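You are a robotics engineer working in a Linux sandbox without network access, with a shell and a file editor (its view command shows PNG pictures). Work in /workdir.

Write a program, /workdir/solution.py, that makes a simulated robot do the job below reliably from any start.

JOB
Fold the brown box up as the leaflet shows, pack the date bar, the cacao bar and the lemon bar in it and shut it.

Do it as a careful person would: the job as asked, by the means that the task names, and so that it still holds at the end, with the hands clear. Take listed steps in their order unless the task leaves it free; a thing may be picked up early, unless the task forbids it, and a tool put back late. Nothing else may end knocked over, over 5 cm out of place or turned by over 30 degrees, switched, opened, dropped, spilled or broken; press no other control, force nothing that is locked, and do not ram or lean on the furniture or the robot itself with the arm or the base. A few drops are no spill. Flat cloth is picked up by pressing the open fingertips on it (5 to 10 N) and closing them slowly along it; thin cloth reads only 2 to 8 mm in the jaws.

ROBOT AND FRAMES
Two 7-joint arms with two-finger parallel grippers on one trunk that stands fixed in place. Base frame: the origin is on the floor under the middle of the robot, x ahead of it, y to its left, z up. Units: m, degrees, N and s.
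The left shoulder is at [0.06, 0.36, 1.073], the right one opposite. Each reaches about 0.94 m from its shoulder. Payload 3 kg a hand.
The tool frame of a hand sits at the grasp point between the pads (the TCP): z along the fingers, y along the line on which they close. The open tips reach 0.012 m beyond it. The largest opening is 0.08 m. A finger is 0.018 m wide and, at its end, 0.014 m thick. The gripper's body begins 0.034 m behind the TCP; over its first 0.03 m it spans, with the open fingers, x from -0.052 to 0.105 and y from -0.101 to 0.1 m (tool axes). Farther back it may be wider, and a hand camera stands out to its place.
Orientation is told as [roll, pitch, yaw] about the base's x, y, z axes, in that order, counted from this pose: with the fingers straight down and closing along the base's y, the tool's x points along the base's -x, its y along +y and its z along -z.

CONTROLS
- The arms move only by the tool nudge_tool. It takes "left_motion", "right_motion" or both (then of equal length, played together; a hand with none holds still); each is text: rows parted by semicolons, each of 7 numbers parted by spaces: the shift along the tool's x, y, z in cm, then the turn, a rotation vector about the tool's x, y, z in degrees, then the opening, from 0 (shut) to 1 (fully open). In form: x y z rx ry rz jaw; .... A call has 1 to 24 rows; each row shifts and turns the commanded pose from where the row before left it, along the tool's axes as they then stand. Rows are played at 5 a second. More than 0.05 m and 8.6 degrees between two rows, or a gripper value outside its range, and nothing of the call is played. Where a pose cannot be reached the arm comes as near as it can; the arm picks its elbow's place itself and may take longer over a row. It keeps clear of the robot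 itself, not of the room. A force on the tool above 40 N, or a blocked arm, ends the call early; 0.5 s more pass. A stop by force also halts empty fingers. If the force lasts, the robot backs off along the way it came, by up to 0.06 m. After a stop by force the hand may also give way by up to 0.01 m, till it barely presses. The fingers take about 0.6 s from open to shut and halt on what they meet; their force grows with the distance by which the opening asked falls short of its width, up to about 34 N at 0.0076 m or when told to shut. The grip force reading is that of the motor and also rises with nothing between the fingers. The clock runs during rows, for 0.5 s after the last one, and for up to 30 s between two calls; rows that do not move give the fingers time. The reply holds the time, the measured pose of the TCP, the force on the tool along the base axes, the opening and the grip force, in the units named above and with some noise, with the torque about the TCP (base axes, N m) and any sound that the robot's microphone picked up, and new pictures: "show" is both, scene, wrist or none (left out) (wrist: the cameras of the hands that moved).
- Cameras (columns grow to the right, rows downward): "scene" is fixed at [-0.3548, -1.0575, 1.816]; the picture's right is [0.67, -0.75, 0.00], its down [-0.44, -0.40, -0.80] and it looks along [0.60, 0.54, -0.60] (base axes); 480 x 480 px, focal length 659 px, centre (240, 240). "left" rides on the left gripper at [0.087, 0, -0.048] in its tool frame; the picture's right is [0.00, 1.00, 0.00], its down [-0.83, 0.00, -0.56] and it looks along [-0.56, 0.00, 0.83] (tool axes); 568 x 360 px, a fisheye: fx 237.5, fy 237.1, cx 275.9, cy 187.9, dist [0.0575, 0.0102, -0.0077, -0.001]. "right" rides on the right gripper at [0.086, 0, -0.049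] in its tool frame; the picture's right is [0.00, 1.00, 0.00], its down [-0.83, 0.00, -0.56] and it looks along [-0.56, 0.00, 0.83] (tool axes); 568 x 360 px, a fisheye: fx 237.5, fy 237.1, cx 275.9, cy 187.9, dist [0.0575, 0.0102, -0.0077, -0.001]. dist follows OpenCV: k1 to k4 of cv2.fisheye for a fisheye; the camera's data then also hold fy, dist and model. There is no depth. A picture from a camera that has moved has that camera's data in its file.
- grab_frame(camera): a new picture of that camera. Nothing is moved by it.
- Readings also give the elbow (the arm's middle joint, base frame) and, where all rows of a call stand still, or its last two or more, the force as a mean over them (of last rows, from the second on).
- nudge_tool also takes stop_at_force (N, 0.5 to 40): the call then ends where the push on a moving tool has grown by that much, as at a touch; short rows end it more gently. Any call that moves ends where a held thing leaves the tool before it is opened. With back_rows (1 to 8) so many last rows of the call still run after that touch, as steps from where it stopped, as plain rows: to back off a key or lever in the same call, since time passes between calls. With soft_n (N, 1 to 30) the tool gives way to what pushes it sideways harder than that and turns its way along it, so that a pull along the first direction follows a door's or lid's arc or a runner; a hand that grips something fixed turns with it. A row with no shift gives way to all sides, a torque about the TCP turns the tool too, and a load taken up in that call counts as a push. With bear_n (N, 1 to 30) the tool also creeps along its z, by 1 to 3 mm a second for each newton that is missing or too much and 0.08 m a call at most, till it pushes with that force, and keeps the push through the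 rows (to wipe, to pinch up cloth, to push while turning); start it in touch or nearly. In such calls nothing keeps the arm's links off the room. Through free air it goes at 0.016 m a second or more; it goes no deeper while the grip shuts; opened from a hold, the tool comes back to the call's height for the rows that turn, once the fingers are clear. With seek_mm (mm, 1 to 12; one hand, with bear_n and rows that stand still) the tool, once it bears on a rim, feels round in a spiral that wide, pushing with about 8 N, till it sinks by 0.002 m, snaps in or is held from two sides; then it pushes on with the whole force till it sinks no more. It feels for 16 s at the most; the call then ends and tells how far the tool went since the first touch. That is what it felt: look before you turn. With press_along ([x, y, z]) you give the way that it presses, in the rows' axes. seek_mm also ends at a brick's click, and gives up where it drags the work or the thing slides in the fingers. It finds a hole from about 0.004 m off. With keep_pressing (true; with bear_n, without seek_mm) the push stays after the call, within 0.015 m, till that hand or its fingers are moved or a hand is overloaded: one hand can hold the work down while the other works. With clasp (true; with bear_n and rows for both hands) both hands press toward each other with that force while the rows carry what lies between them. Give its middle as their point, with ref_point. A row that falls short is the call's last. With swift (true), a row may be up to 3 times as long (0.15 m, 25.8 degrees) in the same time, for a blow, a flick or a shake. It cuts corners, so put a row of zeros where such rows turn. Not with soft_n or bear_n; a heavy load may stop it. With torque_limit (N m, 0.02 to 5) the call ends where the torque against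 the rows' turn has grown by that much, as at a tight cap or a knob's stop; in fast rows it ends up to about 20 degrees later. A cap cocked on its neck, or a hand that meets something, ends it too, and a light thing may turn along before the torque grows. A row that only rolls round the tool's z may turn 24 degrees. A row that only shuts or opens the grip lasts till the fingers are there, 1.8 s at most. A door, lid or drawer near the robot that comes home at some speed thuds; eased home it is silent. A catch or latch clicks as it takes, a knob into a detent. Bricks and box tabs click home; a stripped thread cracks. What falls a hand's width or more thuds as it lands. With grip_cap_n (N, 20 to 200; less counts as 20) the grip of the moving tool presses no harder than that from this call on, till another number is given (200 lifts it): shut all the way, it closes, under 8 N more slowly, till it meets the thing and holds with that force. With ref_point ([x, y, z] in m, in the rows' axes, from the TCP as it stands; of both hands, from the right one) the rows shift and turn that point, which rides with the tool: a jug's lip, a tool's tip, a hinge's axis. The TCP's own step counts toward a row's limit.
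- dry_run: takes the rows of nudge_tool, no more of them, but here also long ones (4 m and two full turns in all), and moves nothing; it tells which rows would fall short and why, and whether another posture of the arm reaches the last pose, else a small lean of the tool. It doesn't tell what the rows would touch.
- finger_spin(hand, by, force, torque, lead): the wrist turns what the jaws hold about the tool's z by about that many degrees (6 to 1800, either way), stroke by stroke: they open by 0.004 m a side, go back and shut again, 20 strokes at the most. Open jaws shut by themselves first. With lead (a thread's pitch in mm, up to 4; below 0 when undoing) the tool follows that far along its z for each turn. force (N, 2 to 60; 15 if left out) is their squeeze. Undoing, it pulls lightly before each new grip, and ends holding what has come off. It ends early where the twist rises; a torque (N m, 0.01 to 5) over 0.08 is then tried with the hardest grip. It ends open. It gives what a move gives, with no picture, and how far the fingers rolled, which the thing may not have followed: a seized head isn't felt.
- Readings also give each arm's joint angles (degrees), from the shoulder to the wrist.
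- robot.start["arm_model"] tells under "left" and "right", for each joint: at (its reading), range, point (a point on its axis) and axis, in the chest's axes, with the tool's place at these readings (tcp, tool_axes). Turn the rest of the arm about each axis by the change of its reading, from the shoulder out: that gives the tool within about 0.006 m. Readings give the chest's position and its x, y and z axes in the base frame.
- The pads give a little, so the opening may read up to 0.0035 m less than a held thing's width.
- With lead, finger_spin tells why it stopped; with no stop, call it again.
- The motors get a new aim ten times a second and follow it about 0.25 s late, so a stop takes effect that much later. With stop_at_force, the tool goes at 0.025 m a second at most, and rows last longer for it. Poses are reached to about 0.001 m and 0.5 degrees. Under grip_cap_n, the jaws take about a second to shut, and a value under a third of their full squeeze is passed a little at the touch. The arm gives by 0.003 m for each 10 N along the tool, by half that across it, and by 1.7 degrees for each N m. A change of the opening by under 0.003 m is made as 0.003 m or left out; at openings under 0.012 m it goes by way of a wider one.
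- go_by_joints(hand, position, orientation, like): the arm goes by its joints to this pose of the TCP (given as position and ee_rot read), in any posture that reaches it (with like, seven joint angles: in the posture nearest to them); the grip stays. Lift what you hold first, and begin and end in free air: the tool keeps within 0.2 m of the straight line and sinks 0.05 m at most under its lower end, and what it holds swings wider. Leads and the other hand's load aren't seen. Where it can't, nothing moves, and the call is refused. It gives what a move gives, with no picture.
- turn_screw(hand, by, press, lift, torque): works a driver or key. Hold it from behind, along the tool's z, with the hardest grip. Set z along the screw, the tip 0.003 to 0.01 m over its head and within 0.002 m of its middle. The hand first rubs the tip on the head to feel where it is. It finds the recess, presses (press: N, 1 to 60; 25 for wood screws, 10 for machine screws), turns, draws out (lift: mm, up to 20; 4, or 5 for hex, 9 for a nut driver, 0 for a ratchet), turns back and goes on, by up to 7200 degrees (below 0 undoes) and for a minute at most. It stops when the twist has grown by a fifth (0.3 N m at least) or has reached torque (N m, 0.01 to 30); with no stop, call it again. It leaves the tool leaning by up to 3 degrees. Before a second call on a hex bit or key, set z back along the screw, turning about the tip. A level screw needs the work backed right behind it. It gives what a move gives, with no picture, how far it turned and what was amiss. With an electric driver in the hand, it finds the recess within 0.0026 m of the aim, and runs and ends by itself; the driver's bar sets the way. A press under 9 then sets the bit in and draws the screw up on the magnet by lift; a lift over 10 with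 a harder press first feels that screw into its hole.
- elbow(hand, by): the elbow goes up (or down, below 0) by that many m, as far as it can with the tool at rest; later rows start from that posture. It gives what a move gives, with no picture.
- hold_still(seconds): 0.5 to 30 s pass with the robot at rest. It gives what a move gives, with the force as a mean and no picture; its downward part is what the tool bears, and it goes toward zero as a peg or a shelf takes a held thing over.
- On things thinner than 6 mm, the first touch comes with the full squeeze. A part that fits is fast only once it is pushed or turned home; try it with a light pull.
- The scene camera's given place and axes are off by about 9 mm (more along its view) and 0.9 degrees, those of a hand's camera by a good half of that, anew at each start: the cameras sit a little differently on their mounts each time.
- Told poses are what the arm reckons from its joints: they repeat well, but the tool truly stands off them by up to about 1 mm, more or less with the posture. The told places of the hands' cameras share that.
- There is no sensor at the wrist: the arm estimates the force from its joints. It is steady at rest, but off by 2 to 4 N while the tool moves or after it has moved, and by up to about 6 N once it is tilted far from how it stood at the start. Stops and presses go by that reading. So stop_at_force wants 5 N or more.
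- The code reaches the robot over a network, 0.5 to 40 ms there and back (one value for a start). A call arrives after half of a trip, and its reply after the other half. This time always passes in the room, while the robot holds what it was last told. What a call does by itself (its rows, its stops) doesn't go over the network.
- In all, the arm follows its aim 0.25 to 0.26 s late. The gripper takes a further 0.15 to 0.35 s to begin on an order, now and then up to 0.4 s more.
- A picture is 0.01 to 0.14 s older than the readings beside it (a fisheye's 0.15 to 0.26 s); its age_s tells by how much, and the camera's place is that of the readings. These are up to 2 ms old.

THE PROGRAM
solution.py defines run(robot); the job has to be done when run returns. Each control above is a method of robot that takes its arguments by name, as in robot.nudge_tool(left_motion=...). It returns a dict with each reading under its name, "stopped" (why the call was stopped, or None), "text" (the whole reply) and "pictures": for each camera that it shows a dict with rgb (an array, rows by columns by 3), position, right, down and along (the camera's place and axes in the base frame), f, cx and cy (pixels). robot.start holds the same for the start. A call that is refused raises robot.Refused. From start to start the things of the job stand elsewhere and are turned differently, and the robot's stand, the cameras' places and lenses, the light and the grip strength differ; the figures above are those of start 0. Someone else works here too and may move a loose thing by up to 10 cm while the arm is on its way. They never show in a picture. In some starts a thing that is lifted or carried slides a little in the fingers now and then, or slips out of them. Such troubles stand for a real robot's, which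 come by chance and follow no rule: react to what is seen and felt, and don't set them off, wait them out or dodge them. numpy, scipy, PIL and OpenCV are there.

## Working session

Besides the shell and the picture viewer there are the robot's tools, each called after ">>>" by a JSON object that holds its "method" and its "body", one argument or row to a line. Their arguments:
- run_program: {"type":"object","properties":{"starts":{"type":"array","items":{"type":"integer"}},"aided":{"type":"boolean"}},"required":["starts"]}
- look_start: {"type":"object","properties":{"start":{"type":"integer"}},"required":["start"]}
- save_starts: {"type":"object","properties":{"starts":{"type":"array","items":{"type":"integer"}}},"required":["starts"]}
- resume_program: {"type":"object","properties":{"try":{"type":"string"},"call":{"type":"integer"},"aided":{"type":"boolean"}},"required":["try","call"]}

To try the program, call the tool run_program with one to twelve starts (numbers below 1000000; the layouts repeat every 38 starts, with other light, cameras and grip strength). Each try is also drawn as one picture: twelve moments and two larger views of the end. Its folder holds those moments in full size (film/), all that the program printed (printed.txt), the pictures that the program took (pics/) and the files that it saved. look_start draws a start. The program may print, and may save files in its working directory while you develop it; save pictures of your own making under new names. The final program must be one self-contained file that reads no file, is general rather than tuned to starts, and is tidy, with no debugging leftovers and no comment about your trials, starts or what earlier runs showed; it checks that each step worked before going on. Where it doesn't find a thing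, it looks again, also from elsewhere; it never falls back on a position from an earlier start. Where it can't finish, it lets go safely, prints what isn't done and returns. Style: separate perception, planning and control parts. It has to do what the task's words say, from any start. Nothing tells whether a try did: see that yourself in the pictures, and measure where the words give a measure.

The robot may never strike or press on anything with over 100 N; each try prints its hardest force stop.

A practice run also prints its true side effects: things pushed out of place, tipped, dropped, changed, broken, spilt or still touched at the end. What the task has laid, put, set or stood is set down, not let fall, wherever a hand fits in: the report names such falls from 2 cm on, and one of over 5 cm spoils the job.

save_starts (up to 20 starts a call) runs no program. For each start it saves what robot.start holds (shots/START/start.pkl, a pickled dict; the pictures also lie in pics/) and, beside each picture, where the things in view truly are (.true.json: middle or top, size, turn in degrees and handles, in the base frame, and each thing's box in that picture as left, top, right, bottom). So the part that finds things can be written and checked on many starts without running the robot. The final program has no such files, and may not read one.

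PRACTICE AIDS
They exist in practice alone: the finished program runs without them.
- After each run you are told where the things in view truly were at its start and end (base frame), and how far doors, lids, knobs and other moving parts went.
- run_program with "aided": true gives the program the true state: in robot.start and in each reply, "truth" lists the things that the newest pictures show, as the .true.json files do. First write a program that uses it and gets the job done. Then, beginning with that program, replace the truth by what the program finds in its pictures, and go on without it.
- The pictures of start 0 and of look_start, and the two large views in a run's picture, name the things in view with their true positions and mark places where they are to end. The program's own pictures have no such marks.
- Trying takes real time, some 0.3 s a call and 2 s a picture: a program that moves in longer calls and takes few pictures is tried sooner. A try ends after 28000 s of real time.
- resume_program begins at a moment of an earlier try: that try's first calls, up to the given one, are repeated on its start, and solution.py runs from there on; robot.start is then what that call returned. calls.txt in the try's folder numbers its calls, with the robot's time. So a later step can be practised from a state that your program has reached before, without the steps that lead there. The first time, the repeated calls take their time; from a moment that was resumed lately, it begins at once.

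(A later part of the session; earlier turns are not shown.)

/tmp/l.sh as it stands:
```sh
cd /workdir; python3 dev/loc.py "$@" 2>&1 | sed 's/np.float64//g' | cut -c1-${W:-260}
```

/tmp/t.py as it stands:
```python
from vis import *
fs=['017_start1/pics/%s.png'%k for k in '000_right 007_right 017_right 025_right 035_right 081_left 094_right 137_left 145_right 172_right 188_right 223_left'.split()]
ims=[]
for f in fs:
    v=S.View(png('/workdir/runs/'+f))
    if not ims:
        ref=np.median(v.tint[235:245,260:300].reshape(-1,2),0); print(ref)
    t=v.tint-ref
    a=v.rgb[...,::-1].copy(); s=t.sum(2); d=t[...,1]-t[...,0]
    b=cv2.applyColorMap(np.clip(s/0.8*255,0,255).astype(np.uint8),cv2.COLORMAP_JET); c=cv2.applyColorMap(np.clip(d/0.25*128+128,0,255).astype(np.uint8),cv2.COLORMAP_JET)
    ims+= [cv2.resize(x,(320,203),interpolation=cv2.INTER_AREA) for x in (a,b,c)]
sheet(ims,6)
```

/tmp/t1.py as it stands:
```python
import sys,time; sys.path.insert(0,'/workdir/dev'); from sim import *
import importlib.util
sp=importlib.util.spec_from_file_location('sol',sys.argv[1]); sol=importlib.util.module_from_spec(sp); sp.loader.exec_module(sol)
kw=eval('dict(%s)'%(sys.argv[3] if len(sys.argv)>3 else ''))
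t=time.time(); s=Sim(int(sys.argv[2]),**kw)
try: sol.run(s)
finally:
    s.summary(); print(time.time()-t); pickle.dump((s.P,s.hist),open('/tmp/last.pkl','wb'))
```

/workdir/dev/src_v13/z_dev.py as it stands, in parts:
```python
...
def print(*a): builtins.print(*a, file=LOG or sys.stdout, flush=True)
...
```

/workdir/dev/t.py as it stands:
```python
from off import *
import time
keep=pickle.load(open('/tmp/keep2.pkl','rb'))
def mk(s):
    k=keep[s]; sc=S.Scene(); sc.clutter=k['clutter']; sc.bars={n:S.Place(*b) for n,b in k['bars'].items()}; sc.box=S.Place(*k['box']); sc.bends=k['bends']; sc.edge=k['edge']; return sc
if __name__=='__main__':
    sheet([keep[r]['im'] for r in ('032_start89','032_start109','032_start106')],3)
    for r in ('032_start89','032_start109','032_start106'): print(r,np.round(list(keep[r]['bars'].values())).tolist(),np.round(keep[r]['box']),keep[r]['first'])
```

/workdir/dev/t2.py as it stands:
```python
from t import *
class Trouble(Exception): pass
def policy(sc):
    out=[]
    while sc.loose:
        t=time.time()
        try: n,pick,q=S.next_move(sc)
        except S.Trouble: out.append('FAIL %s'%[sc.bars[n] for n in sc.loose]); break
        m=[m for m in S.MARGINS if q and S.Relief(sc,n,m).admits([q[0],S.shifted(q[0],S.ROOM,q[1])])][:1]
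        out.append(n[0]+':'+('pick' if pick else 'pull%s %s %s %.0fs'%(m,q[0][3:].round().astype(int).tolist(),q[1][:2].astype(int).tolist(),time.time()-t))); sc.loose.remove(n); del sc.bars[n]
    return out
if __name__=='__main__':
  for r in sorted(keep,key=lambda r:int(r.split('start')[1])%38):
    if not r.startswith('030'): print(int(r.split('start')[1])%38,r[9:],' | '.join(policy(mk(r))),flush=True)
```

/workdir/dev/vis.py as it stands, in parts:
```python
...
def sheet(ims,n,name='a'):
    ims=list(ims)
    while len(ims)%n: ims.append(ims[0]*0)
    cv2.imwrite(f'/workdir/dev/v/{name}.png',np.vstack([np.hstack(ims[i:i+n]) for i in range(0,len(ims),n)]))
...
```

```bash
cd /workdir/dev; export OMP_NUM_THREADS=1; (W=200 bash /tmp/l.sh 1 0 99 "verb=1" > /tmp/rep.txt 2>&1 &) ; python3 t1.py 046; python3 - <<'E'
from t import *
import t2
for r in sorted(keep):
    if r.startswith('046'): print(r,' | '.join(t2.policy(mk(r))),flush=True)
sheet([keep[r]['im'] for r in sorted(keep) if r.startswith('046')],4)
E
sleep 60; grep -E "==|LOOK|HALT|TROUBLE|sim t|Error" /tmp/rep.txt | cut -c1-150 | tail -50
```

```text
53
046_start122 d:pull[4] [-135, -12, 0, 0] [-30, 0] 0s | c:pull[4] [-165, -12, 0, 0] [-15, 15] 0s | l:pull[4] [-180, 11, -33, 0] [-120, 0] 2s
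046_start123 d:pick | l:pick | c:pull[4] [-195, 0, -20, 0] [-60, 0] 1s
046_start124 d:pick | c:pull[4] [-150, -19, -6, 0] [-60, 0] 0s | l:pull[4] [60, 10, -7, 0] [0, -60] 1s
046_start125 d:pull[4] [-45, -16, -12, 0] [-60, 0] 0s | c:pick | l:pull[4] [60, -4, -11, 0] [-30, -30] 1s
046_start126 d:pick | c:pull[4] [-150, 11, -33, 0] [-150, -45] 1s | l:pull[4] [-90, -12, 0, 0] [-45, 0] 0s
046_start127 d:pick | l:pick | c:pull[4] [60, 6, -19, 0] [-105, -45] 1s
046_start128 d:pick | c:pull[4] [60, 12, -16, 0] [0, -75] 1s | l:pull[4] [-165, 4, -11, 0] [-75, 0] 1s
046_start129 d:pick | c:pull[4] [60, 23, -16, 0] [0, -60] 1s | l:pull[4] [-180, 0, -20, 0] [-60, -30] 1s
046_start130 d:pick | c:pull[4] [60, 12, -16, 0] [30, -75] 1s | l:pull[4] [-45, 9, -27, 0] [-75, -15] 1s
046_start131 d:pick | c:pick | l:pull[4] [-135, -12, 0, 0] [0, -30] 0s
046_start132 d:pick | c:pick | l:pull[4] [-195, 0, -28, 0] [-90, 0] 1s
046_start133 d:pull[4] [-195, -7, -10, 0] [-15, 0] 1s | c:pull[4] [45, 12, -16, 0] [75, -90] 1s | l:pick
== 0 finding the box and the bars t 0.1
== 1 folding up the first side t 27.5
    LOOK t 42 (613.1, -198.0, 175.6 deg) err(-0.0 -0.0 -0.0)
    LOOK t 68 (619.6, -198.3, 173.9 deg) err(-0.0 0.0 0.0)
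== 2 folding up the second side t 68.1
    LOOK t 84 (532.2, -185.2, 268.3 deg) err(0.4 0.0 0.0)
    LOOK t 97 (531.5, -185.8, 268.6 deg) err(0.1 -0.1 -0.0)
    LOOK t 110 (531.5, -185.9, 268.7 deg) err(0.1 -0.1 0.1)
    LOOK t 124 (531.6, -185.7, 268.6 deg) err(0.0 -0.1 0.0)
    LOOK t 145 (532.3, -188.4, 269.7 deg) err(0.0 0.1 -0.0) rs=68/63/64
== 3 turning in the ears t 144.8
    LOOK t 158 (532.0, -185.5, 268.6 deg) err(0.1 0.0 0.0) rs=68/64/64 ls=68/64/64
    LOOK t 171 (531.9, -185.3, 268.5 deg) err(0.2 -0.0 0.0) ls=68/63/63
    LOOK t 185 (531.4, -185.1, 268.5 deg) err(0.2 -0.0 0.0) ls=68/63/62
    LOOK t 198 (531.5, -185.5, 268.6 deg) err(-0.0 0.1 0.0) rs=68/64/64 ls=68/63/62
    LOOK t 226 (535.2, -187.3, 270.6 deg) err(0.0 0.0 0.0) rs=68/62/62
    LOOK t 239 (532.4, -185.4, 268.5 deg) err(0.1 0.0 -0.0)
    LOOK t 252 (531.9, -185.6, 268.5 deg) err(-0.0 -0.1 -0.0) ls=68/64/63
    LOOK t 266 (531.7, -185.3, 268.4 deg) err(0.0 -0.0 -0.1) ls=68/63/63
    LOOK t 279 (531.9, -185.7, 268.6 deg) err(0.1 0.0 0.0) ls=68/63/62
    LOOK t 306 (529.5, -184.1, 270.1 deg) err(0.1 0.1 -0.0) ls=68/65/64
    LOOK t 319 (531.4, -186.0, 268.7 deg) err(-0.1 0.1 -0.0) ls=68/64/63
    LOOK t 332 (531.5, -185.8, 268.6 deg) err(-0.0 -0.0 0.0) ls=68/63/62
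    LOOK t 346 (532.2, -186.0, 268.6 deg) err(-0.0 -0.0 0.0) ls=68/63/62
```

View /workdir/dev/v/a.png

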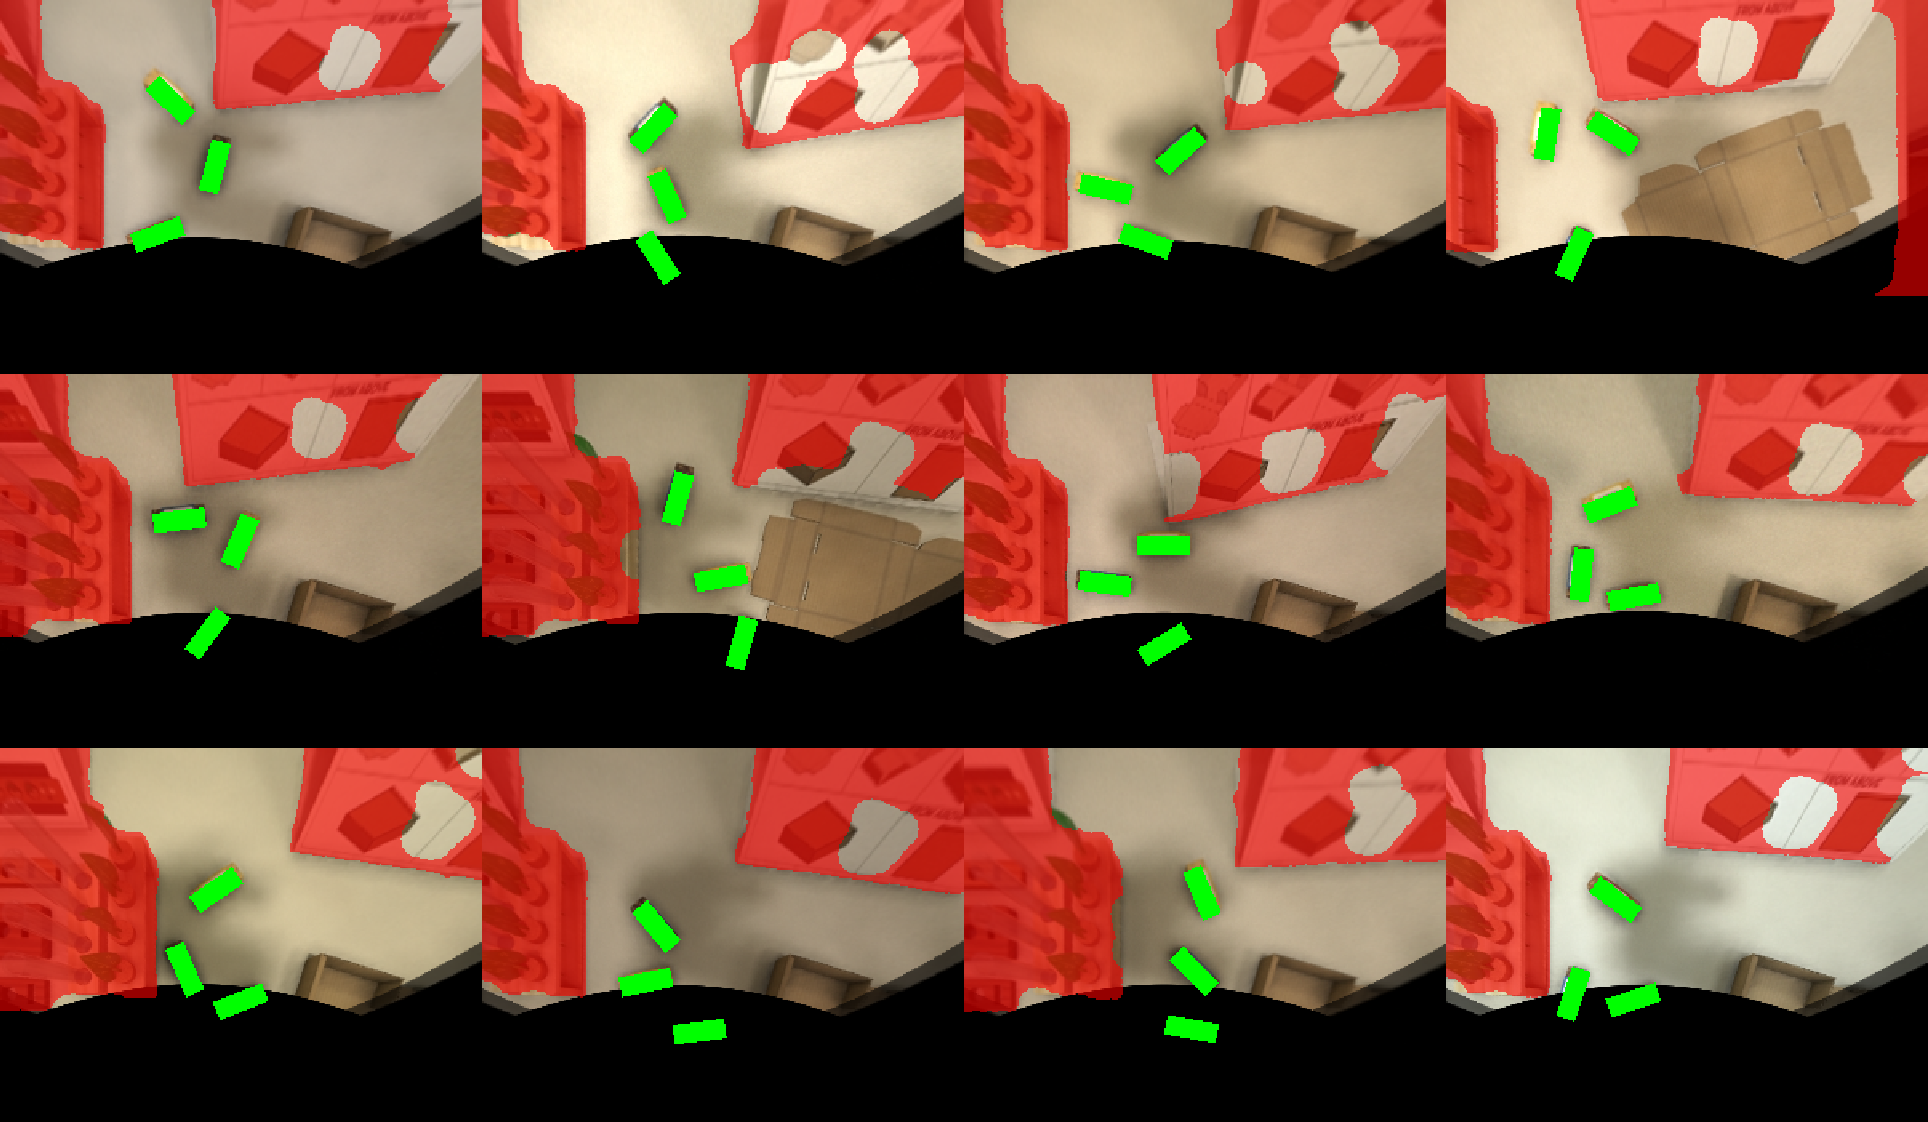

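```bash
cat /tmp/l.sh; awk '/^== 2/,/^== 3/' /tmp/rep.txt | cut -c1-190 | head -40; tail -5 /tmp/rep.txt | cut -c1-200
```

```text
cd /workdir; python3 dev/loc.py "$@" 2>&1 | sed 's/np.float64//g' | cut -c1-${W:-260}
== 2 folding up the second side t 68.1
gripped   t 74.0 | l e(-0.1 0.2 -0.1) F(-0.2 -1.0 -0.5) w-1.6 g19 | r e(0.4 -0.1 1.1) F(0.2 -0.8 3.4) w3.0 g32
carried   t 77.3 | l e(-0.1 0.2 -0.1) F(0.1 -1.1 -0.2) w-1.6 g19 | r e(-0.5 -0.1 1.2) F(-3.2 -1.0 2.9) w3.0 g32
    LOOK t 84 (532.2, -185.2, 268.3 deg) err(0.4 0.0 0.0)
      . GOAL front (530.0, -200.0, 270.0 deg) ; areas [0.] ; share 1.00
gripped   t 89.7 | l e(-0.1 0.2 -0.1) F(0.1 -0.7 -0.5) w-1.6 g19 | r e(0.2 0.7 1.5) F(-0.2 0.5 4.1) w3.0 g32
carried   t 90.6 | l e(-0.1 0.2 -0.1) F(-0.2 -0.7 -0.2) w-1.6 g19 | r e(0.2 0.7 1.5) F(-1.8 0.9 2.6) w3.0 g32
    LOOK t 97 (531.5, -185.8, 268.6 deg) err(0.1 -0.1 -0.0)
      . areas [0.] ; share 1.00
gripped   t 103.0 | l e(-0.1 0.2 -0.1) F(-0.2 -0.9 -0.4) w-1.6 g19 | r e(0.1 0.7 1.8) F(-0.3 0.2 4.3) w3.0 g32
carried   t 103.9 | l e(-0.1 0.2 -0.1) F(0.1 -1.0 -0.4) w-1.6 g19 | r e(0.2 0.8 1.7) F(-1.3 1.8 3.0) w3.0 g32
    LOOK t 110 (531.5, -185.9, 268.7 deg) err(0.1 -0.1 0.1)
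      . areas [0.] ; share 1.00
gripped   t 116.3 | l e(-0.1 0.2 -0.1) F(0.1 -0.8 -0.3) w-1.6 g19 | r e(0.1 0.7 1.8) F(0.8 1.7 4.5) w3.0 g32
carried   t 117.2 | l e(-0.1 0.2 -0.1) F(-0.3 -1.1 -0.4) w-1.6 g19 | r e(0.2 0.8 1.8) F(-1.2 0.9 3.0) w3.0 g32
    LOOK t 124 (531.6, -185.7, 268.6 deg) err(0.0 -0.1 0.0)
      . areas [0.] ; share 1.00
entered   t 133.0 | l e(-0.2 -0.1 -0.1) F(-0.4 0.7 0.2) w-1.6 g19 | r e(0.1 -0.1 9.3) F(-4.0 -1.5 17.8) w-1.5 g19
lifted    t 134.7 | l e(-0.6 2.2 -0.8) F(-1.0 4.5 0.2) w-1.6 g19 | r e(0.2 -0.4 9.3) F(-3.4 -1.8 18.0) w-1.5 g19
over      t 136.2 | l e(0.7 5.4 2.8) F(0.2 12.0 6.7) w-1.6 g19 | r e(1.1 -1.5 9.3) F(-1.9 -3.6 17.3) w-1.5 g19
    LOOK t 145 (532.3, -188.4, 269.7 deg) err(0.0 0.1 -0.0) rs=68/63/64
      . areas [    0. -3445. -2497.] ; share 1.00
   -- hand gap (58, 135.9, 'left_block', 'right_block') arm gap (53, 135.7, (6, 4), '32,41,16,112,42,11,-88', '3,33,10,130,1,15,-77') touch {} maxF 17
== 3 turning in the ears t 144.8
carried   t 339.4 | l e(-0.2 0.1 -0.2) F(0.6 -0.3 0.1) w44.0 g0 | r e(0.2 0.9 1.8) F(-0.9 1.7 2.4) w3.0 g32
    LOOK t 346 (532.2, -186.0, 268.6 deg) err(-0.0 -0.0 0.0) ls=68/63/62
      . areas [0.] ; share 1.00
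gripped   t 351.8 | l e(-0.2 0.1 -0.2) F(0.5 -0.5 0.1) w44.0 g0 | r e(0.1 0.8 1.7) F(-0.5 1.7 3.5) w3.0 g32
carried   t 352.7 | l e(-0.2 0.1 -0.2) F(0.6 -0.4 0.4) w44.0 g0 | r e(0.2 0.8 1.7) F(-1.2 1.2
```

```bash
pkill -f loc.py; cd /workdir/dev; diff src_v13/e_job.py src/e_job.py; diff src_v12/e_job.py src_v13/e_job.py | head -80; sed -n 1,200p sim.py | grep -nE "move|distur|shove|nudge" | head -20
```

```text
57,58c57,59
<         """Raise the hands clear of everything, and bring an arm that has lost its way into a plain posture."""
<         arms = self.arms
---
>         """Raise the hands clear of everything, and bring the arms aside in a plain posture."""
>         for hand in hands:
>             self.arms.retreat(hand)
60,64c61,62
<             strayed = hand in arms.strayed
<             arms.retreat(hand)
<             if strayed or hand in arms.strayed or arms.twisted(hand):
<                 arms.unwind(hand, np.r_[self.aside(hand)[:2], 260, 0, 0, 0, 0])
<             arms.settle(hand)
---
>             self.arms.unwind(hand, np.r_[self.aside(hand)[:2], 260, 0, 0, 0, 0])
>             self.arms.settle(hand)
187,188c185,186
<     def achieve(self, name, outcomes, action, *arguments):
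<         """Repeat an action at a station till the first of the outcomes is seen."""
---
>     def achieve(self, name, outcomes, action, *arguments, along=70.0):
>         """Repeat an action at a station till the first of the outcomes is seen from that far along the box."""
192c190
<             self.look(outcomes)
---
>             self.look(outcomes, along)
194a193
>             self.let_go()
320c319
<         self.achieve("lid", outcomes_of("flap", 61, 0), flap)
---
>         self.achieve("lid", outcomes_of("flap", 64, 0), flap, along=210)
433,434c432,433
<         outcomes = [shape(87, 94, 84), shape(85, 84, 75), shape(80, 70, 61)]
<         outcomes += [shape(back, lid, 61) for lid in (50, 25, 0) for back in (32, 47)]
---
>         outcomes = [shape(87, 94, 84), shape(85, 84, 75), shape(80, 70, 64)]
>         outcomes += [shape(back, lid, 64) for lid in (50, 25, 0) for back in (32, 47)]
104c104,105
<         right = [self.view("right", overlook("right", centre + (0, y), facing)) for y, facing in ((90, 125), (0, 180), (-90, 260))]
---
>         right = [self.view("right", overlook("right", centre + (0, y), facing))
>                  for y, facing in ((90, 125), (0, 180), (-90, 260))]
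249,250c250,251
<             arms = self.arms
<             enter, lift, over, leave = fold_path("left", self.scene.box, (-10, -WALL_Y), -90, WALL_L + TOP_L + INNER_L, 86, 30, -20)
---
>             arms, length = self.arms, WALL_L + TOP_L + INNER_L
>             enter, lift, over, leave = fold_path("left", self.scene.box, (-10, -WALL_Y), -90, length, 86, 30, -20)
265c266,267
<         self.achieve("roll", [shape(89, 87, 92, 89.5), shape(52, 49, 2, 68), shape(40, 25, 0, 68), shape(38, 0, 0, 68)], self.roll_over)
---
>         outcomes = [shape(89, 87, 92, 89.5), shape(52, 49, 2, 68), shape(40, 25, 0, 68), shape(38, 0, 0, 68)]
>         self.achieve("roll", outcomes, self.roll_over)
456c458,459
<         arms.play({"right": [over_lid(box, gape, 3.5) for gape, _, _ in stages], "left": [at_flap(box, *stage) for stage in stages]}); report(self, "in", "right")
---
>         arms.play({"right": [over_lid(box, gape, 3.5) for gape, _, _ in stages],
>                    "left": [at_flap(box, *stage) for stage in stages]}); report(self, "in", "right")
137:    def shove(s,n,dx,dy,a=0):
```

```bash
cd /workdir/dev; export OMP_NUM_THREADS=1; timeout 100 bash /tmp/l.sh 1 2 2 "verb=3" | head -30 | cut -c1-220
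```

```text
== 2 folding up the second side t 68.1
gripped   t 74.0 | l e(-0.1 0.2 -0.1) F(0.3 -0.9 0.0) w-1.6 g19 q28,-0,-5,141,0,39,18 | r e(0.5 -0.0 1.3) F(1.0 -0.7 3.6) w3.0 g32 q12,27,6,135,-8,19,-60
carried   t 77.3 | l e(-0.1 0.2 -0.1) F(-0.4 -0.7 -0.5) w-1.6 g19 q28,-0,-5,141,0,39,18 | r e(-0.5 -0.1 1.4) F(-2.1 -0.5 4.1) w3.0 g32 q-16,28,21,137,-29,20,-150
    LOOK t 84 (532.2, -185.8, 268.4 deg) err(0.5 -0.1 -0.0)
      . GOAL front (530.0, -200.0, 270.0 deg) ; areas [0.] ; share 1.00
gripped   t 89.7 | l e(-0.1 0.2 -0.1) F(0.2 -1.2 -0.5) w-1.6 g19 q28,-0,-5,141,0,39,18 | r e(0.2 0.6 1.4) F(-0.7 1.0 3.4) w3.0 g32 q6,25,4,138,-6,17,17
carried   t 90.6 | l e(-0.1 0.2 -0.1) F(0.1 -0.4 -0.2) w-1.6 g19 q28,-0,-5,141,0,39,18 | r e(0.2 0.6 1.4) F(-1.8 1.5 2.2) w3.0 g32 q4,25,4,138,-6,17,14
    LOOK t 97 (531.2, -185.7, 268.6 deg) err(0.2 -0.0 0.0)
      . areas [0.] ; share 1.00
gripped   t 103.0 | l e(-0.1 0.2 -0.1) F(0.2 -1.0 -0.4) w-1.6 g19 q28,-0,-5,141,0,39,18 | r e(0.2 0.6 1.6) F(-0.2 1.8 4.4) w3.0 g32 q10,25,1,138,-1,17,13
carried   t 103.9 | l e(-0.1 0.2 -0.1) F(0.1 -0.8 -0.5) w-1.6 g19 q28,-0,-5,141,0,39,18 | r e(0.2 0.7 1.6) F(-0.7 1.1 3.1) w3.0 g32 q8,25,1,138,-2,17,10
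    LOOK t 110 (531.8, -186.0, 268.6 deg) err(-0.0 -0.2 -0.0)
      . areas [0.] ; share 1.00
gripped   t 116.3 | l e(-0.1 0.2 -0.1) F(-0.3 -0.7 -0.1) w-1.6 g19 q28,-0,-5,141,0,39,18 | r e(0.2 0.8 1.8) F(-0.7 0.9 4.1) w3.0 g32 q12,25,-1,138,1,17,12
carried   t 117.2 | l e(-0.1 0.2 -0.1) F(-0.5 -1.0 -0.1) w-1.6 g19 q28,-0,-5,141,0,39,18 | r e(0.3 0.9 1.8) F(-1.8 1.1 4.2) w3.0 g32 q10,25,-0,138,0,17,9
    LOOK t 124 (531.9, -185.4, 268.6 deg) err(0.0 -0.1 0.1)
      . areas [0.] ; share 1.00
entered   t 132.8 | l e(-0.1 -0.1 -0.0) F(0.6 1.2 0.8) w-1.6 g19 q14,47,31,118,52,4,-110 | r e(0.1 -0.1 9.3) F(-3.1 -1.0 17.8) w-1.5 g19 q4,33,10,130,1,16,-78
lifted    t 134.5 | l e(-0.7 2.2 -0.8) F(-0.7 4.8 -0.5) w-1.6 g19 q19,40,28,119,50,8,-102 | r e(0.3 -0.4 9.3) F(-3.1 -1.4 17.4) w-1.5 g19 q4,33,10,130,1,16,-78
over      t 136.0 | l e(0.6 5.2 2.7) F(-1.7 11.0 6.7) w-1.6 g19 q33,42,17,113,43,12,-88 | r e(1.2 -1.5 9.3) F(-1.7 -2.9 17.1) w-1.5 g19 q4,33,10,130,1,16,-78
    SEE (532.8, -188.4, -90.3 deg) rs=64 ls=132 lfe=-2 lbe=-2
    LOOK t 145 (532.8, -188.3, 269.7 deg) err(0.1 0.1 -0.0) rs=68/63/64
      . areas [    0. -3478. -2538.] ; share 1.00
   -- hand gap (58, 135.7, 'left_block', 'right_block') arm gap (54, 135.5, (6, 4), '32,41,16,112,42,11,-88', '3,33,10,130,1,15,-77') touch {} maxF 17
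sim t 145 real 15 {'rs': 64, 'ls': 65, 'rfe': 0, 'lfe': -1, 'rbe': 0, 'lbe': -1, 'fw': 0, 'wt': 0, 'iw': 0, 'bw': 0, 'l': 0, 'rw': 0, 'lw': 0, 'f': 0}
```

```bash
cd /workdir; export OMP_NUM_THREADS=1; timeout 400 bash /tmp/l.sh 1 6 6 "verb=1" | grep -E "==|LOOK|areas|HALT|TROUBLE|sim t|Error|gap" | cut -c1-200; python3 dev/loc.py build 0 99 1
```

```text
== 6 folding the lid's flap and wings t 687.2
    LOOK t 702 (705.9, -201.0, 90.0 deg) err(-0.0 0.0 -0.0) lbe=92/92/86 rbe=92/92/88
      . GOAL lid (707.0, -200.0, 90.0 deg) ; areas [0.] ; share 1.00
    LOOK t 727 (711.6, -204.0, 88.8 deg) err(-0.2 -0.0 0.0) lbe=92/92/86 rbe=92/92/87 f=64/55/54
      . areas [   0. -965.] ; share 1.00
    LOOK t 768 (717.0, -207.8, 87.5 deg) err(-0.2 0.1 0.0) lbe=92/92/86 rbe=92/92/87 f=64/56/56
      . UNWOUND left [(12.0), (-7.1), (10.1), (138.0), (1.7), (49.0), (21.0)] ; UNWOUND right [(-1.9), (-7.4), (-20.2), (138.0), (-3.4), (49.1), (-19.7)] ; GOAL lid (707.0, -200.0, 90.0 deg) ; areas [
    LOOK t 782 (706.8, -201.2, 89.9 deg) err(-0.2 -0.0 -0.0) lbe=92/92/86 rbe=92/92/87 f=64/57/56
      . GOAL lid (707.0, -200.0, 90.0 deg) ; areas [0.] ; share 1.00
    LOOK t 805 (707.0, -201.1, 90.0 deg) err(-0.2 0.0 0.0) lbe=92/92/86 rbe=92/92/87 f=64/58/55
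      . areas [    0. -2678. -2564.] ; share 1.00
    LOOK t 828 (706.7, -201.8, 89.8 deg) err(-0.7 -0.2 0.0) lbe=92/92/86 rbe=92/92/86 f=64/59/54
      . GOAL lid (707.0, -200.0, 90.0 deg) ; areas [    0. -2498. -2564.] ; share 1.00
   -- hand gap (22, 795.0, 'left_block', 'right_block') arm gap (43, 794.8, (6, 4), '38,47,13,105,37,12,-79', '-9,33,22,133,33,14,-112') touch {} maxF 18
sim t 828 real 29 {'rs': 89, 'ls': 89, 'rfe': 90, 'lfe': 90, 'rbe': 86, 'lbe': 86, 'fw': 90, 'wt': 90, 'iw': 90, 'bw': 0, 'l': 0, 'rw': 89, 'lw': 90, 'f': 54}
```

>>> {"method": "run_program", "body": {
  "starts": [125,127,129,134,135,136,137,138,139,141,144,145],
  "aided": true
}}

```text
start 125: the program ran to its end; ended at 793 s after 412 calls; force stops 0; side effects: none; picture: runs/052_start125/film.png
truly, at the start (base frame, m): brown box middle [0.741, -0.163, 0.741], turned 19.0 degrees; date bar middle [0.849, 0.137, 0.749], turned -32.0 degrees; brown box inside top [0.74, -0.162, 0.743], turned 19.0 degrees; cacao bar middle [0.628, 0.21, 0.749], turned -114.0 degrees; lemon bar middle [0.851, 0.26, 0.749], turned -100.0 degrees; pothos cutting middle [0.669, 0.385, 0.824], turned -20.0 degrees; brown box left front ear middle [0.675, -0.287, 0.741], turned to -0.0 degrees (shut 90.0, open 0.0); brown box left side middle [0.643, -0.198, 0.741], turned to 0.0 degrees (shut 90.0, open 0.0); brown box left back ear middle [0.613, -0.11, 0.741], turned to 0.0 degrees (shut 90.0, open 0.0); pothos cutting middle [0.723, 0.385, 0.824], turned 20.0 degrees; brown box front wall middle [0.772, -0.251, 0.741], turned to -0.0 degrees (shut 90.0, open 0.0); brown box wall top middle [0.78, -0.275, 0.741], turned to -0.0 degrees (shut 90.0, open 0.0); glass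 tube middle [0.669, 0.475, 0.813], turned -90.0 degrees; brown box inner wall middle [0.788, -0.298, 0.741], turned to 0.0 degrees (shut 90.0, open 0.0); brown box back wall middle [0.71, -0.075, 0.741], turned to -0.0 degrees (shut 90.0, open 0.0); pothos cutting middle [0.777, 0.385, 0.824], turned -5.0 degrees
truly, at the end (base frame, m): brown box middle [0.604, -0.147, 0.741], turned 163.0 degrees; brown box inside top [0.604, -0.149, 0.743], turned 163.0 degrees; lemon bar middle [0.605, -0.146, 0.752], turned 163.0 degrees; pothos cutting middle [0.669, 0.385, 0.824], turned -20.0 degrees; pothos cutting middle [0.723, 0.385, 0.824], turned 20.0 degrees; brown box wall top middle [0.624, -0.082, 0.785], turned to 89.2 degrees (shut 90.0, open 0.0); brown box inner wall middle [0.623, -0.085, 0.763], turned to 89.9 degrees (shut 90.0, open 0.0); brown box right side middle [0.526, -0.124, 0.763], turned to 89.8 degrees (shut 90.0, open 0.0); cutting holder middle [0.75, 0.385, 0.777], turned -90.0 degrees; pothos cutting middle [0.777, 0.385, 0.824], turned -5.0 degrees; glass tube middle [0.669, 0.475, 0.813], turned -90.0 degrees; brown box back wall middle [0.583, -0.217, 0.763], turned to 87.4 degrees (shut 90.0, open 0.0); brown box lid middle [0.602, -0.154, 0.783], turned to 94.0 degrees (shut 90.0, open 0.0); glass tube middle [0.723, 0.475, 0.813], turned -90.0 degrees; pothos cutting middle [0.831, 0.385, 0.824], turned 10.0 degrees; glass tube middle [0.777, 0.475, 0.813], turned -90.0 degrees
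truly, parts that move: brown box left front ear turns from 90 (shut) to 0 (open) degrees: -0 at the start, -1.4 to 172 on the way, 89.5 at the end; brown box left side turns from 90 (shut) to 0 (open) degrees: 0 at the start, 0 to 135.3 on the way, 89.6 at the end; brown box left back ear turns from 90 (shut) to 0 (open) degrees: 0 at the start, -1.4 to 172 on the way, 91.1 at the end; brown box front wall turns from 90 (shut) to 0 (open) degrees: -0 at the start, -0.1 to 92.6 on the way, 89.3 at the end; brown box wall top turns from 90 (shut) to 0 (open) degrees: -0 at the start, -0 to 97.3 on the way, 89.2 at the end; brown box inner wall turns from 90 (shut) to 0 (open) degrees: 0 at the start, 0 to 107.8 on the way, 89.9 at the end; brown box back wall turns from 90 (shut) to 0 (open) degrees: -0 at the start, -1 to 90.7 on the way, 87.4 at the end; brown box lid flap turns from 90 (shut) to 0 (open) degrees: 0 at the start, 0 to 123.3 on the way, 85.6 at the end

start 127: the program ran to its end; ended at 752 s after 393 calls; force stops 0; side effects: none; picture: runs/052_start127/film.png
truly, at the start (base frame, m): brown box middle [0.722, -0.226, 0.741], turned 167.0 degrees; date bar middle [0.597, -0.035, 0.749], turned 76.0 degrees; brown box inside top [0.722, -0.228, 0.743], turned 167.0 degrees; cacao bar middle [0.87, 0.085, 0.749], turned -105.0 degrees; lemon bar middle [0.717, 0.002, 0.749], turned -170.0 degrees; pothos cutting middle [0.669, 0.185, 0.824], turned -20.0 degrees; pothos cutting middle [0.723, 0.185, 0.824], turned 20.0 degrees; glass tube middle [0.669, 0.275, 0.813], turned -90.0 degrees; brown box right lid wing middle [0.589, -0.383, 0.741], turned to 0.0 degrees (shut 90.0, open 0.0); glass tube middle [0.723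, 0.275, 0.813], turned -90.0 degrees; pothos cutting middle [0.777, 0.185, 0.824], turned -5.0 degrees; brown box right back ear middle [0.601, -0.292, 0.741], turned to 0.0 degrees (shut 90.0, open 0.0); brown box lid middle [0.68, -0.402, 0.741], turned to 0.0 degrees (shut 90.0, open 0.0); brown box lid flap middle [0.661, -0.483, 0.741], turned to 0.0 degrees (shut 90.0, open 0.0); glass tube middle [0.777, 0.275, 0.813], turned -90.0 degrees; brown box back wall middle [0.701, -0.317, 0.741], turned to -0.0 degrees (shut 90.0, open 0.0)
truly, at the end (base frame, m): brown box middle [0.605, -0.181, 0.741], turned 163.0 degrees; date bar middle [0.557, -0.162, 0.752], turned -24.0 degrees; brown box inside top [0.604, -0.182, 0.743], turned 163.0 degrees; cacao bar middle [0.606, -0.181, 0.752], turned 163.0 degrees; lemon bar middle [0.657, -0.195, 0.752], turned 163.0 degrees; pothos cutting middle [0.669, 0.185, 0.824], turned -20.0 degrees; pothos cutting middle [0.723, 0.185, 0.824], turned 20.0 degrees; glass tube middle [0.723, 0.275, 0.813], turned -90.0 degrees; cutting holder middle [0.75, 0.185, 0.777], turned -90.0 degrees; pothos cutting middle [0.777, 0.185, 0.824], turned -5.0 degrees; glass tube middle [0.777, 0.275, 0.813], turned -90.0 degrees; tube holder middle [0.75, 0.275, 0.755], turned -90.0 degrees; brown box back wall middle [0.584, -0.25, 0.763], turned to 87.4 degrees (shut 90.0, open 0.0); pothos cutting middle [0.831, 0.185, 0.824], turned 10.0 degrees; brown box wall top middle [0.625, -0.115, 0.785], turned to 87.3 degrees (shut 90.0, open 0.0); brown box left back ear middle [0.64, -0.262, 0.763], turned to 90.9 degrees (shut 90.0, open 0.0)
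truly, parts that move: brown box right lid wing turns from 90 (shut) to 0 (open) degrees: 0 at the start, 0 to 172 on the way, 88.5 at the end; brown box right back ear turns from 90 (shut) to 0 (open) degrees: 0 at the start, -3.3 to 172 on the way, 90.9 at the end; brown box lid turns from 90 (shut) to 0 (open) degrees: 0 at the start, -1.4 to 94 on the way, 94 at the end; brown box lid flap turns from 90 (shut) to 0 (open) degrees: 0 at the start, 0 to 128.4 on the way, 85.6 at the end; brown box back wall turns from 90 (shut) to 0 (open) degrees: -0 at the start, -1 to 90.7 on the way, 87.4 at the end; brown box right side turns from 90 (shut) to 0 (open) degrees: 0 at the start, 0 to 136.5 on the way, 89.6 at the end; brown box front wall turns from 90 (shut) to 0 (open) degrees: -0 at the start, -0 to 92.4 on the way, 89.3 at the end; brown box right front ear turns from 90 (shut) to 0 (open) degrees: -0 at the start, -3.3 to 172 on the way, 89.5 at the end

start 129: the program ran to its end; ended at 807 s after 435 calls; force stops 0; side effects: none; picture: runs/052_start129/film.png
truly, at the start (base frame, m): brown box middle [0.717, -0.181, 0.741], turned -179.0 degrees; date bar middle [0.681, 0.1, 0.749], turned -169.0 degrees; brown box inside top [0.717, -0.182, 0.743], turned -179.0 degrees; cacao bar middle [0.723, 0.197, 0.749], turned 85.0 degrees; lemon bar middle [0.856, 0.143, 0.749], turned 23.0 degrees; pothos cutting middle [0.669, 0.285, 0.824], turned -20.0 degrees; glass tube middle [0.669, 0.375, 0.813], turned -90.0 degrees; pothos cutting middle [0.723, 0.285, 0.824], turned 20.0 degrees; glass tube middle [0.723, 0.375, 0.813], turned -90.0 degrees; pothos cutting middle [0.777, 0.285, 0.824], turned -5.0 degrees; glass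 tube middle [0.777, 0.375, 0.813], turned -90.0 degrees; cutting holder middle [0.75, 0.285, 0.777], turned -90.0 degrees; pothos cutting middle [0.831, 0.285, 0.824], turned 10.0 degrees; tube holder middle [0.75, 0.375, 0.755], turned -90.0 degrees; glass tube middle [0.831, 0.375, 0.813], turned -90.0 degrees; brown box right back ear middle [0.616, -0.275, 0.741], turned to 0.0 degrees (shut 90.0, open 0.0)
truly, at the end (base frame, m): brown box middle [0.607, -0.143, 0.741], turned 163.0 degrees; date bar middle [0.551, -0.127, 0.752], turned 163.0 degrees; brown box inside top [0.606, -0.145, 0.743], turned 163.0 degrees; cacao bar middle [0.656, -0.158, 0.752], turned -17.0 degrees; lemon bar middle [0.603, -0.146, 0.752], turned -18.0 degrees; pothos cutting middle [0.669, 0.285, 0.824], turned -20.0 degrees; pothos cutting middle [0.723, 0.285, 0.824], turned 20.0 degrees; cutting holder middle [0.75, 0.285, 0.777], turned -90.0 degrees; pothos cutting middle [0.777, 0.285, 0.824], turned -5.0 degrees; brown box wall top middle [0.626, -0.078, 0.785], turned to 88.6 degrees (shut 90.0, open 0.0); brown box front wall middle [0.627, -0.075, 0.763], turned to 89.3 degrees (shut 90.0, open 0.0); brown box inner wall middle [0.625, -0.081, 0.763], turned to 90.4 degrees (shut 90.0, open 0.0); brown box lid flap middle [0.624, -0.085, 0.761], turned to 85.7 degrees (shut 90.0, open 0.0); brown box right side middle [0.529, -0.12, 0.763], turned to 89.6 degrees (shut 90.0, open 0.0); brown box right lid wing middle [0.531, -0.125, 0.765], turned to 88.0 degrees (shut 90.0, open 0.0); pothos cutting middle [0.831, 0.285, 0.824], turned 10.0 degrees
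truly, parts that move: brown box right back ear turns from 90 (shut) to 0 (open) degrees: 0 at the start, 0 to 172 on the way, 89.5 at the end; brown box right side turns from 90 (shut) to 0 (open) degrees: 0 at the start, 0 to 130.4 on the way, 89.6 at the end; brown box right front ear turns from 90 (shut) to 0 (open) degrees: -0 at the start, -0 to 172 on the way, 89.5 at the end; brown box inner wall turns from 90 (shut) to 0 (open) degrees: 0 at the start, 0 to 107.7 on the way, 90.4 at the end; brown box back wall turns from 90 (shut) to 0 (open) degrees: -0 at the start, -1.6 to 90.6 on the way, 88.7 at the end; brown box front wall turns from 90 (shut) to 0 (open) degrees: -0 at the start, -0.2 to 92.7 on the way, 89.3 at the end; brown box wall top turns from 90 (shut) to 0 (open) degrees: -0 at the start, -0 to 97.7 on the way, 88.6 at the end; brown box left side turns from 90 (shut) to 0 (open) degrees: 0 at the start, 0 to 137.3 on the way, 89.5 at the end

start 134: the program ran to its end; ended at 842 s after 448 calls; force stops 0; side effects: none; picture: runs/052_start134/film.png
truly, at the start (base frame, m): brown box middle [0.658, -0.118, 0.741], turned -161.0 degrees; date bar middle [0.629, 0.23, 0.749], turned -144.0 degrees; brown box inside top [0.659, -0.12, 0.743], turned -161.0 degrees; cacao bar middle [0.687, 0.131, 0.749], turned -97.0 degrees; lemon bar middle [0.786, 0.245, 0.749], turned 118.0 degrees; pothos cutting middle [0.669, 0.335, 0.824], turned -20.0 degrees; pothos cutting middle [0.723, 0.335, 0.824], turned 20.0 degrees; glass tube middle [0.669, 0.425, 0.813], turned -90.0 degrees; glass tube middle [0.723, 0.425, 0.813], turned -90.0 degrees; pothos cutting middle [0.777, 0.335, 0.824], turned -5.0 degrees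; cutting holder middle [0.75, 0.335, 0.777], turned -90.0 degrees; glass tube middle [0.777, 0.425, 0.813], turned -90.0 degrees; pothos cutting middle [0.831, 0.335, 0.824], turned 10.0 degrees; tube holder middle [0.75, 0.425, 0.755], turned -90.0 degrees; glass tube middle [0.831, 0.425, 0.813], turned -90.0 degrees; brown box right back ear middle [0.591, -0.24, 0.741], turned to 0.0 degrees (shut 90.0, open 0.0)
truly, at the end (base frame, m): brown box middle [0.605, -0.144, 0.741], turned 163.0 degrees; date bar middle [0.66, -0.159, 0.752], turned 162.0 degrees; brown box inside top [0.604, -0.145, 0.743], turned 163.0 degrees; cacao bar middle [0.557, -0.129, 0.752], turned 157.0 degrees; lemon bar middle [0.608, -0.144, 0.752], turned 164.0 degrees; pothos cutting middle [0.669, 0.335, 0.824], turned -20.0 degrees; pothos cutting middle [0.723, 0.335, 0.824], turned 20.0 degrees; brown box wall top middle [0.624, -0.078, 0.785], turned to 86.5 degrees (shut 90.0, open 0.0); glass tube middle [0.669, 0.425, 0.813], turned -90.0 degrees; brown box front wall middle [0.625, -0.075, 0.763], turned to 89.3 degrees (shut 90.0, open 0.0); cutting holder middle [0.75, 0.335, 0.777], turned -90.0 degrees; brown box inner wall middle [0.623, -0.082, 0.764], turned to 92.5 degrees (shut 90.0, open 0.0); pothos cutting middle [0.777, 0.335, 0.824], turned -5.0 degrees; brown box right side middle [0.527, -0.121, 0.763], turned to 89.6 degrees (shut 90.0, open 0.0); glass tube middle [0.723, 0.425, 0.813], turned -90.0 degrees; brown box lid middle [0.603, -0.15, 0.781], turned to 94.1 degrees (shut 90.0, open 0.0)
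truly, parts that move: brown box right back ear turns from 90 (shut) to 0 (open) degrees: 0 at the start, -0.2 to 172 on the way, 89.5 at the end; brown box inner wall turns from 90 (shut) to 0 (open) degrees: 0 at the start, 0 to 108 on the way, 92.5 at the end; brown box wall top turns from 90 (shut) to 0 (open) degrees: -0 at the start, -0 to 97.9 on the way, 86.5 at the end; brown box right front ear turns from 90 (shut) to 0 (open) degrees: -0 at the start, -0.1 to 172 on the way, 89.5 at the end; brown box front wall turns from 90 (shut) to 0 (open) degrees: -0 at the start, -0 to 92.9 on the way, 89.3 at the end; brown box right side turns from 90 (shut) to 0 (open) degrees: 0 at the start, 0 to 133.9 on the way, 89.6 at the end; brown box right lid wing turns from 90 (shut) to 0 (open) degrees: 0 at the start, 0 to 172 on the way, 87.7 at the end; brown box back wall turns from 90 (shut) to 0 (open) degrees: -0 at the start, -1.1 to 90.7 on the way, 88.5 at the end

start 135: the program ran to its end; ended at 826 s after 447 calls; force stops 0; side effects: none; picture: runs/052_start135/film.png
truly, at the start (base frame, m): brown box middle [0.722, -0.177, 0.741], turned -175.0 degrees; date bar middle [0.592, 0.068, 0.749], turned -173.0 degrees; brown box inside top [0.722, -0.179, 0.743], turned -175.0 degrees; cacao bar middle [0.726, 0.096, 0.749], turned 82.0 degrees; lemon bar middle [0.823, 0.192, 0.749], turned -164.0 degrees; pothos cutting middle [0.669, 0.285, 0.824], turned -20.0 degrees; pothos cutting middle [0.723, 0.285, 0.824], turned 20.0 degrees; pothos cutting middle [0.777, 0.285, 0.824], turned -5.0 degrees; brown box right back ear middle [0.627, -0.278, 0.741], turned to 0.0 degrees (shut 90.0, open 0.0); brown box right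 side middle [0.619, -0.185, 0.741], turned to 0.0 degrees (shut 90.0, open 0.0); glass tube middle [0.669, 0.375, 0.813], turned -90.0 degrees; brown box right lid wing middle [0.644, -0.368, 0.741], turned to 0.0 degrees (shut 90.0, open 0.0); brown box back wall middle [0.729, -0.27, 0.741], turned to -0.0 degrees (shut 90.0, open 0.0); cutting holder middle [0.75, 0.285, 0.777], turned -90.0 degrees; glass tube middle [0.723, 0.375, 0.813], turned -90.0 degrees; pothos cutting middle [0.831, 0.285, 0.824], turned 10.0 degrees
truly, at the end (base frame, m): brown box middle [0.604, -0.146, 0.741], turned 163.0 degrees; date bar middle [0.556, -0.13, 0.752], turned 161.0 degrees; brown box inside top [0.604, -0.148, 0.743], turned 163.0 degrees; cacao bar middle [0.659, -0.165, 0.752], turned -17.0 degrees; lemon bar middle [0.607, -0.148, 0.752], turned 163.0 degrees; pothos cutting middle [0.669, 0.285, 0.824], turned -20.0 degrees; pothos cutting middle [0.723, 0.285, 0.824], turned 20.0 degrees; glass tube middle [0.669, 0.375, 0.813], turned -90.0 degrees; cutting holder middle [0.75, 0.285, 0.777], turned -90.0 degrees; pothos cutting middle [0.777, 0.285, 0.824], turned -5.0 degrees; glass tube middle [0.723, 0.375, 0.813], turned -90.0 degrees; brown box wall top middle [0.624, -0.081, 0.785], turned to 85.9 degrees (shut 90.0, open 0.0); brown box front wall middle [0.625, -0.078, 0.763], turned to 89.3 degrees (shut 90.0, open 0.0); brown box inner wall middle [0.623, -0.084, 0.764], turned to 93.1 degrees (shut 90.0, open 0.0); brown box right side middle [0.526, -0.123, 0.763], turned to 89.6 degrees (shut 90.0, open 0.0); brown box right lid wing middle [0.529, -0.127, 0.765], turned to 88.0 degrees (shut 90.0, open 0.0)
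truly, parts that move: brown box right back ear turns from 90 (shut) to 0 (open) degrees: 0 at the start, -2.3 to 172 on the way, 89.7 at the end; brown box right side turns from 90 (shut) to 0 (open) degrees: 0 at the start, 0 to 135.7 on the way, 89.6 at the end; brown box right lid wing turns from 90 (shut) to 0 (open) degrees: 0 at the start, 0 to 172 on the way, 88 at the end; brown box back wall turns from 90 (shut) to 0 (open) degrees: -0 at the start, -1.2 to 90.6 on the way, 89.2 at the end; brown box right front ear turns from 90 (shut) to 0 (open) degrees: -0 at the start, -2.3 to 172 on the way, 89.5 at the end; brown box front wall turns from 90 (shut) to 0 (open) degrees: -0 at the start, -0 to 92.6 on the way, 89.3 at the end; brown box wall top turns from 90 (shut) to 0 (open) degrees: -0 at the start, -0 to 98.2 on the way, 85.9 at the end; brown box left side turns from 90 (shut) to 0 (open) degrees: 0 at the start, 0 to 137.3 on the way, 89.4 at the end

start 136: the program ran to its end; ended at 782 s after 419 calls; force stops 0; side effects: none; picture: runs/052_start136/film.png
truly, at the start (base frame, m): brown box middle [0.695, -0.185, 0.741], turned 173.0 degrees; date bar middle [0.603, 0.156, 0.749], turned 90.0 degrees; brown box inside top [0.695, -0.186, 0.743], turned 173.0 degrees; cacao bar middle [0.783, 0.1, 0.749], turned -157.0 degrees; lemon bar middle [0.595, 0.038, 0.749], turned -15.0 degrees; pothos cutting middle [0.669, 0.285, 0.824], turned -20.0 degrees; pothos cutting middle [0.723, 0.285, 0.824], turned 20.0 degrees; glass tube middle [0.669, 0.375, 0.813], turned -90.0 degrees; brown box right back ear middle [0.581, -0.264, 0.741], turned to 0.0 degrees (shut 90.0, open 0.0); pothos cutting middle [0.777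, 0.285, 0.824], turned -5.0 degrees; brown box right lid wing middle [0.58, -0.356, 0.741], turned to 0.0 degrees (shut 90.0, open 0.0); glass tube middle [0.723, 0.375, 0.813], turned -90.0 degrees; brown box right side middle [0.592, -0.172, 0.741], turned to 0.0 degrees (shut 90.0, open 0.0); glass tube middle [0.777, 0.375, 0.813], turned -90.0 degrees; brown box back wall middle [0.683, -0.277, 0.741], turned to -0.0 degrees (shut 90.0, open 0.0); cutting holder middle [0.75, 0.285, 0.777], turned -90.0 degrees
truly, at the end (base frame, m): brown box middle [0.605, -0.145, 0.741], turned 163.0 degrees; date bar middle [0.556, -0.129, 0.752], turned -17.0 degrees; brown box inside top [0.605, -0.147, 0.743], turned 163.0 degrees; cacao bar middle [0.656, -0.16, 0.752], turned 166.0 degrees; lemon bar middle [0.607, -0.145, 0.752], turned -16.0 degrees; pothos cutting middle [0.669, 0.285, 0.824], turned -20.0 degrees; pothos cutting middle [0.723, 0.285, 0.824], turned 20.0 degrees; glass tube middle [0.669, 0.375, 0.813], turned -90.0 degrees; cutting holder middle [0.75, 0.285, 0.777], turned -90.0 degrees; pothos cutting middle [0.777, 0.285, 0.824], turned -5.0 degrees; glass tube middle [0.723, 0.375, 0.813], turned -90.0 degrees; brown box wall top middle [0.625, -0.079, 0.785], turned to 87.8 degrees (shut 90.0, open 0.0); brown box front wall middle [0.626, -0.076, 0.763], turned to 89.3 degrees (shut 90.0, open 0.0); brown box inner wall middle [0.624, -0.083, 0.764], turned to 91.2 degrees (shut 90.0, open 0.0); brown box right side middle [0.527, -0.122, 0.763], turned to 89.6 degrees (shut 90.0, open 0.0); brown box right lid wing middle [0.53, -0.127, 0.767], turned to 88.4 degrees (shut 90.0, open 0.0)
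truly, parts that move: brown box right back ear turns from 90 (shut) to 0 (open) degrees: 0 at the start, -2.3 to 172 on the way, 91.7 at the end; brown box right lid wing turns from 90 (shut) to 0 (open) degrees: 0 at the start, 0 to 172 on the way, 88.4 at the end; brown box right side turns from 90 (shut) to 0 (open) degrees: 0 at the start, 0 to 135.7 on the way, 89.6 at the end; brown box back wall turns from 90 (shut) to 0 (open) degrees: -0 at the start, -0.7 to 90.7 on the way, 87.4 at the end; brown box lid turns from 90 (shut) to 0 (open) degrees: 0 at the start, -1.2 to 93.3 on the way, 93.3 at the end; brown box front wall turns from 90 (shut) to 0 (open) degrees: -0 at the start, -0 to 93.3 on the way, 89.3 at the end; brown box left side turns from 90 (shut) to 0 (open) degrees: 0 at the start, 0 to 137.1 on the way, 89.4 at the end; brown box left back ear turns from 90 (shut) to 0 (open) degrees: 0 at the start, -4.2 to 172 on the way, 91.6 at the end

start 137: the program ran to its end; ended at 764 s after 403 calls; force stops 0; side effects: none; picture: runs/052_start137/film.png
truly, at the start (base frame, m): brown box middle [0.668, -0.127, 0.741], turned -168.0 degrees; date bar middle [0.613, 0.122, 0.749], turned 180.0 degrees; brown box inside top [0.668, -0.128, 0.743], turned -168.0 degrees; cacao bar middle [0.771, 0.177, 0.749], turned 92.0 degrees; lemon bar middle [0.776, 0.044, 0.749], turned 97.0 degrees; pothos cutting middle [0.669, 0.285, 0.824], turned -20.0 degrees; pothos cutting middle [0.723, 0.285, 0.824], turned 20.0 degrees; glass tube middle [0.669, 0.375, 0.813], turned -90.0 degrees; pothos cutting middle [0.777, 0.285, 0.824], turned -5.0 degrees; brown box right back ear middle [0.586, -0.238, 0.741], turned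 to 0.0 degrees (shut 90.0, open 0.0); glass tube middle [0.723, 0.375, 0.813], turned -90.0 degrees; brown box right side middle [0.567, -0.148, 0.741], turned to 0.0 degrees (shut 90.0, open 0.0); cutting holder middle [0.75, 0.285, 0.777], turned -90.0 degrees; brown box right lid wing middle [0.615, -0.326, 0.741], turned to 0.0 degrees (shut 90.0, open 0.0); glass tube middle [0.777, 0.375, 0.813], turned -90.0 degrees; pothos cutting middle [0.831, 0.285, 0.824], turned 10.0 degrees
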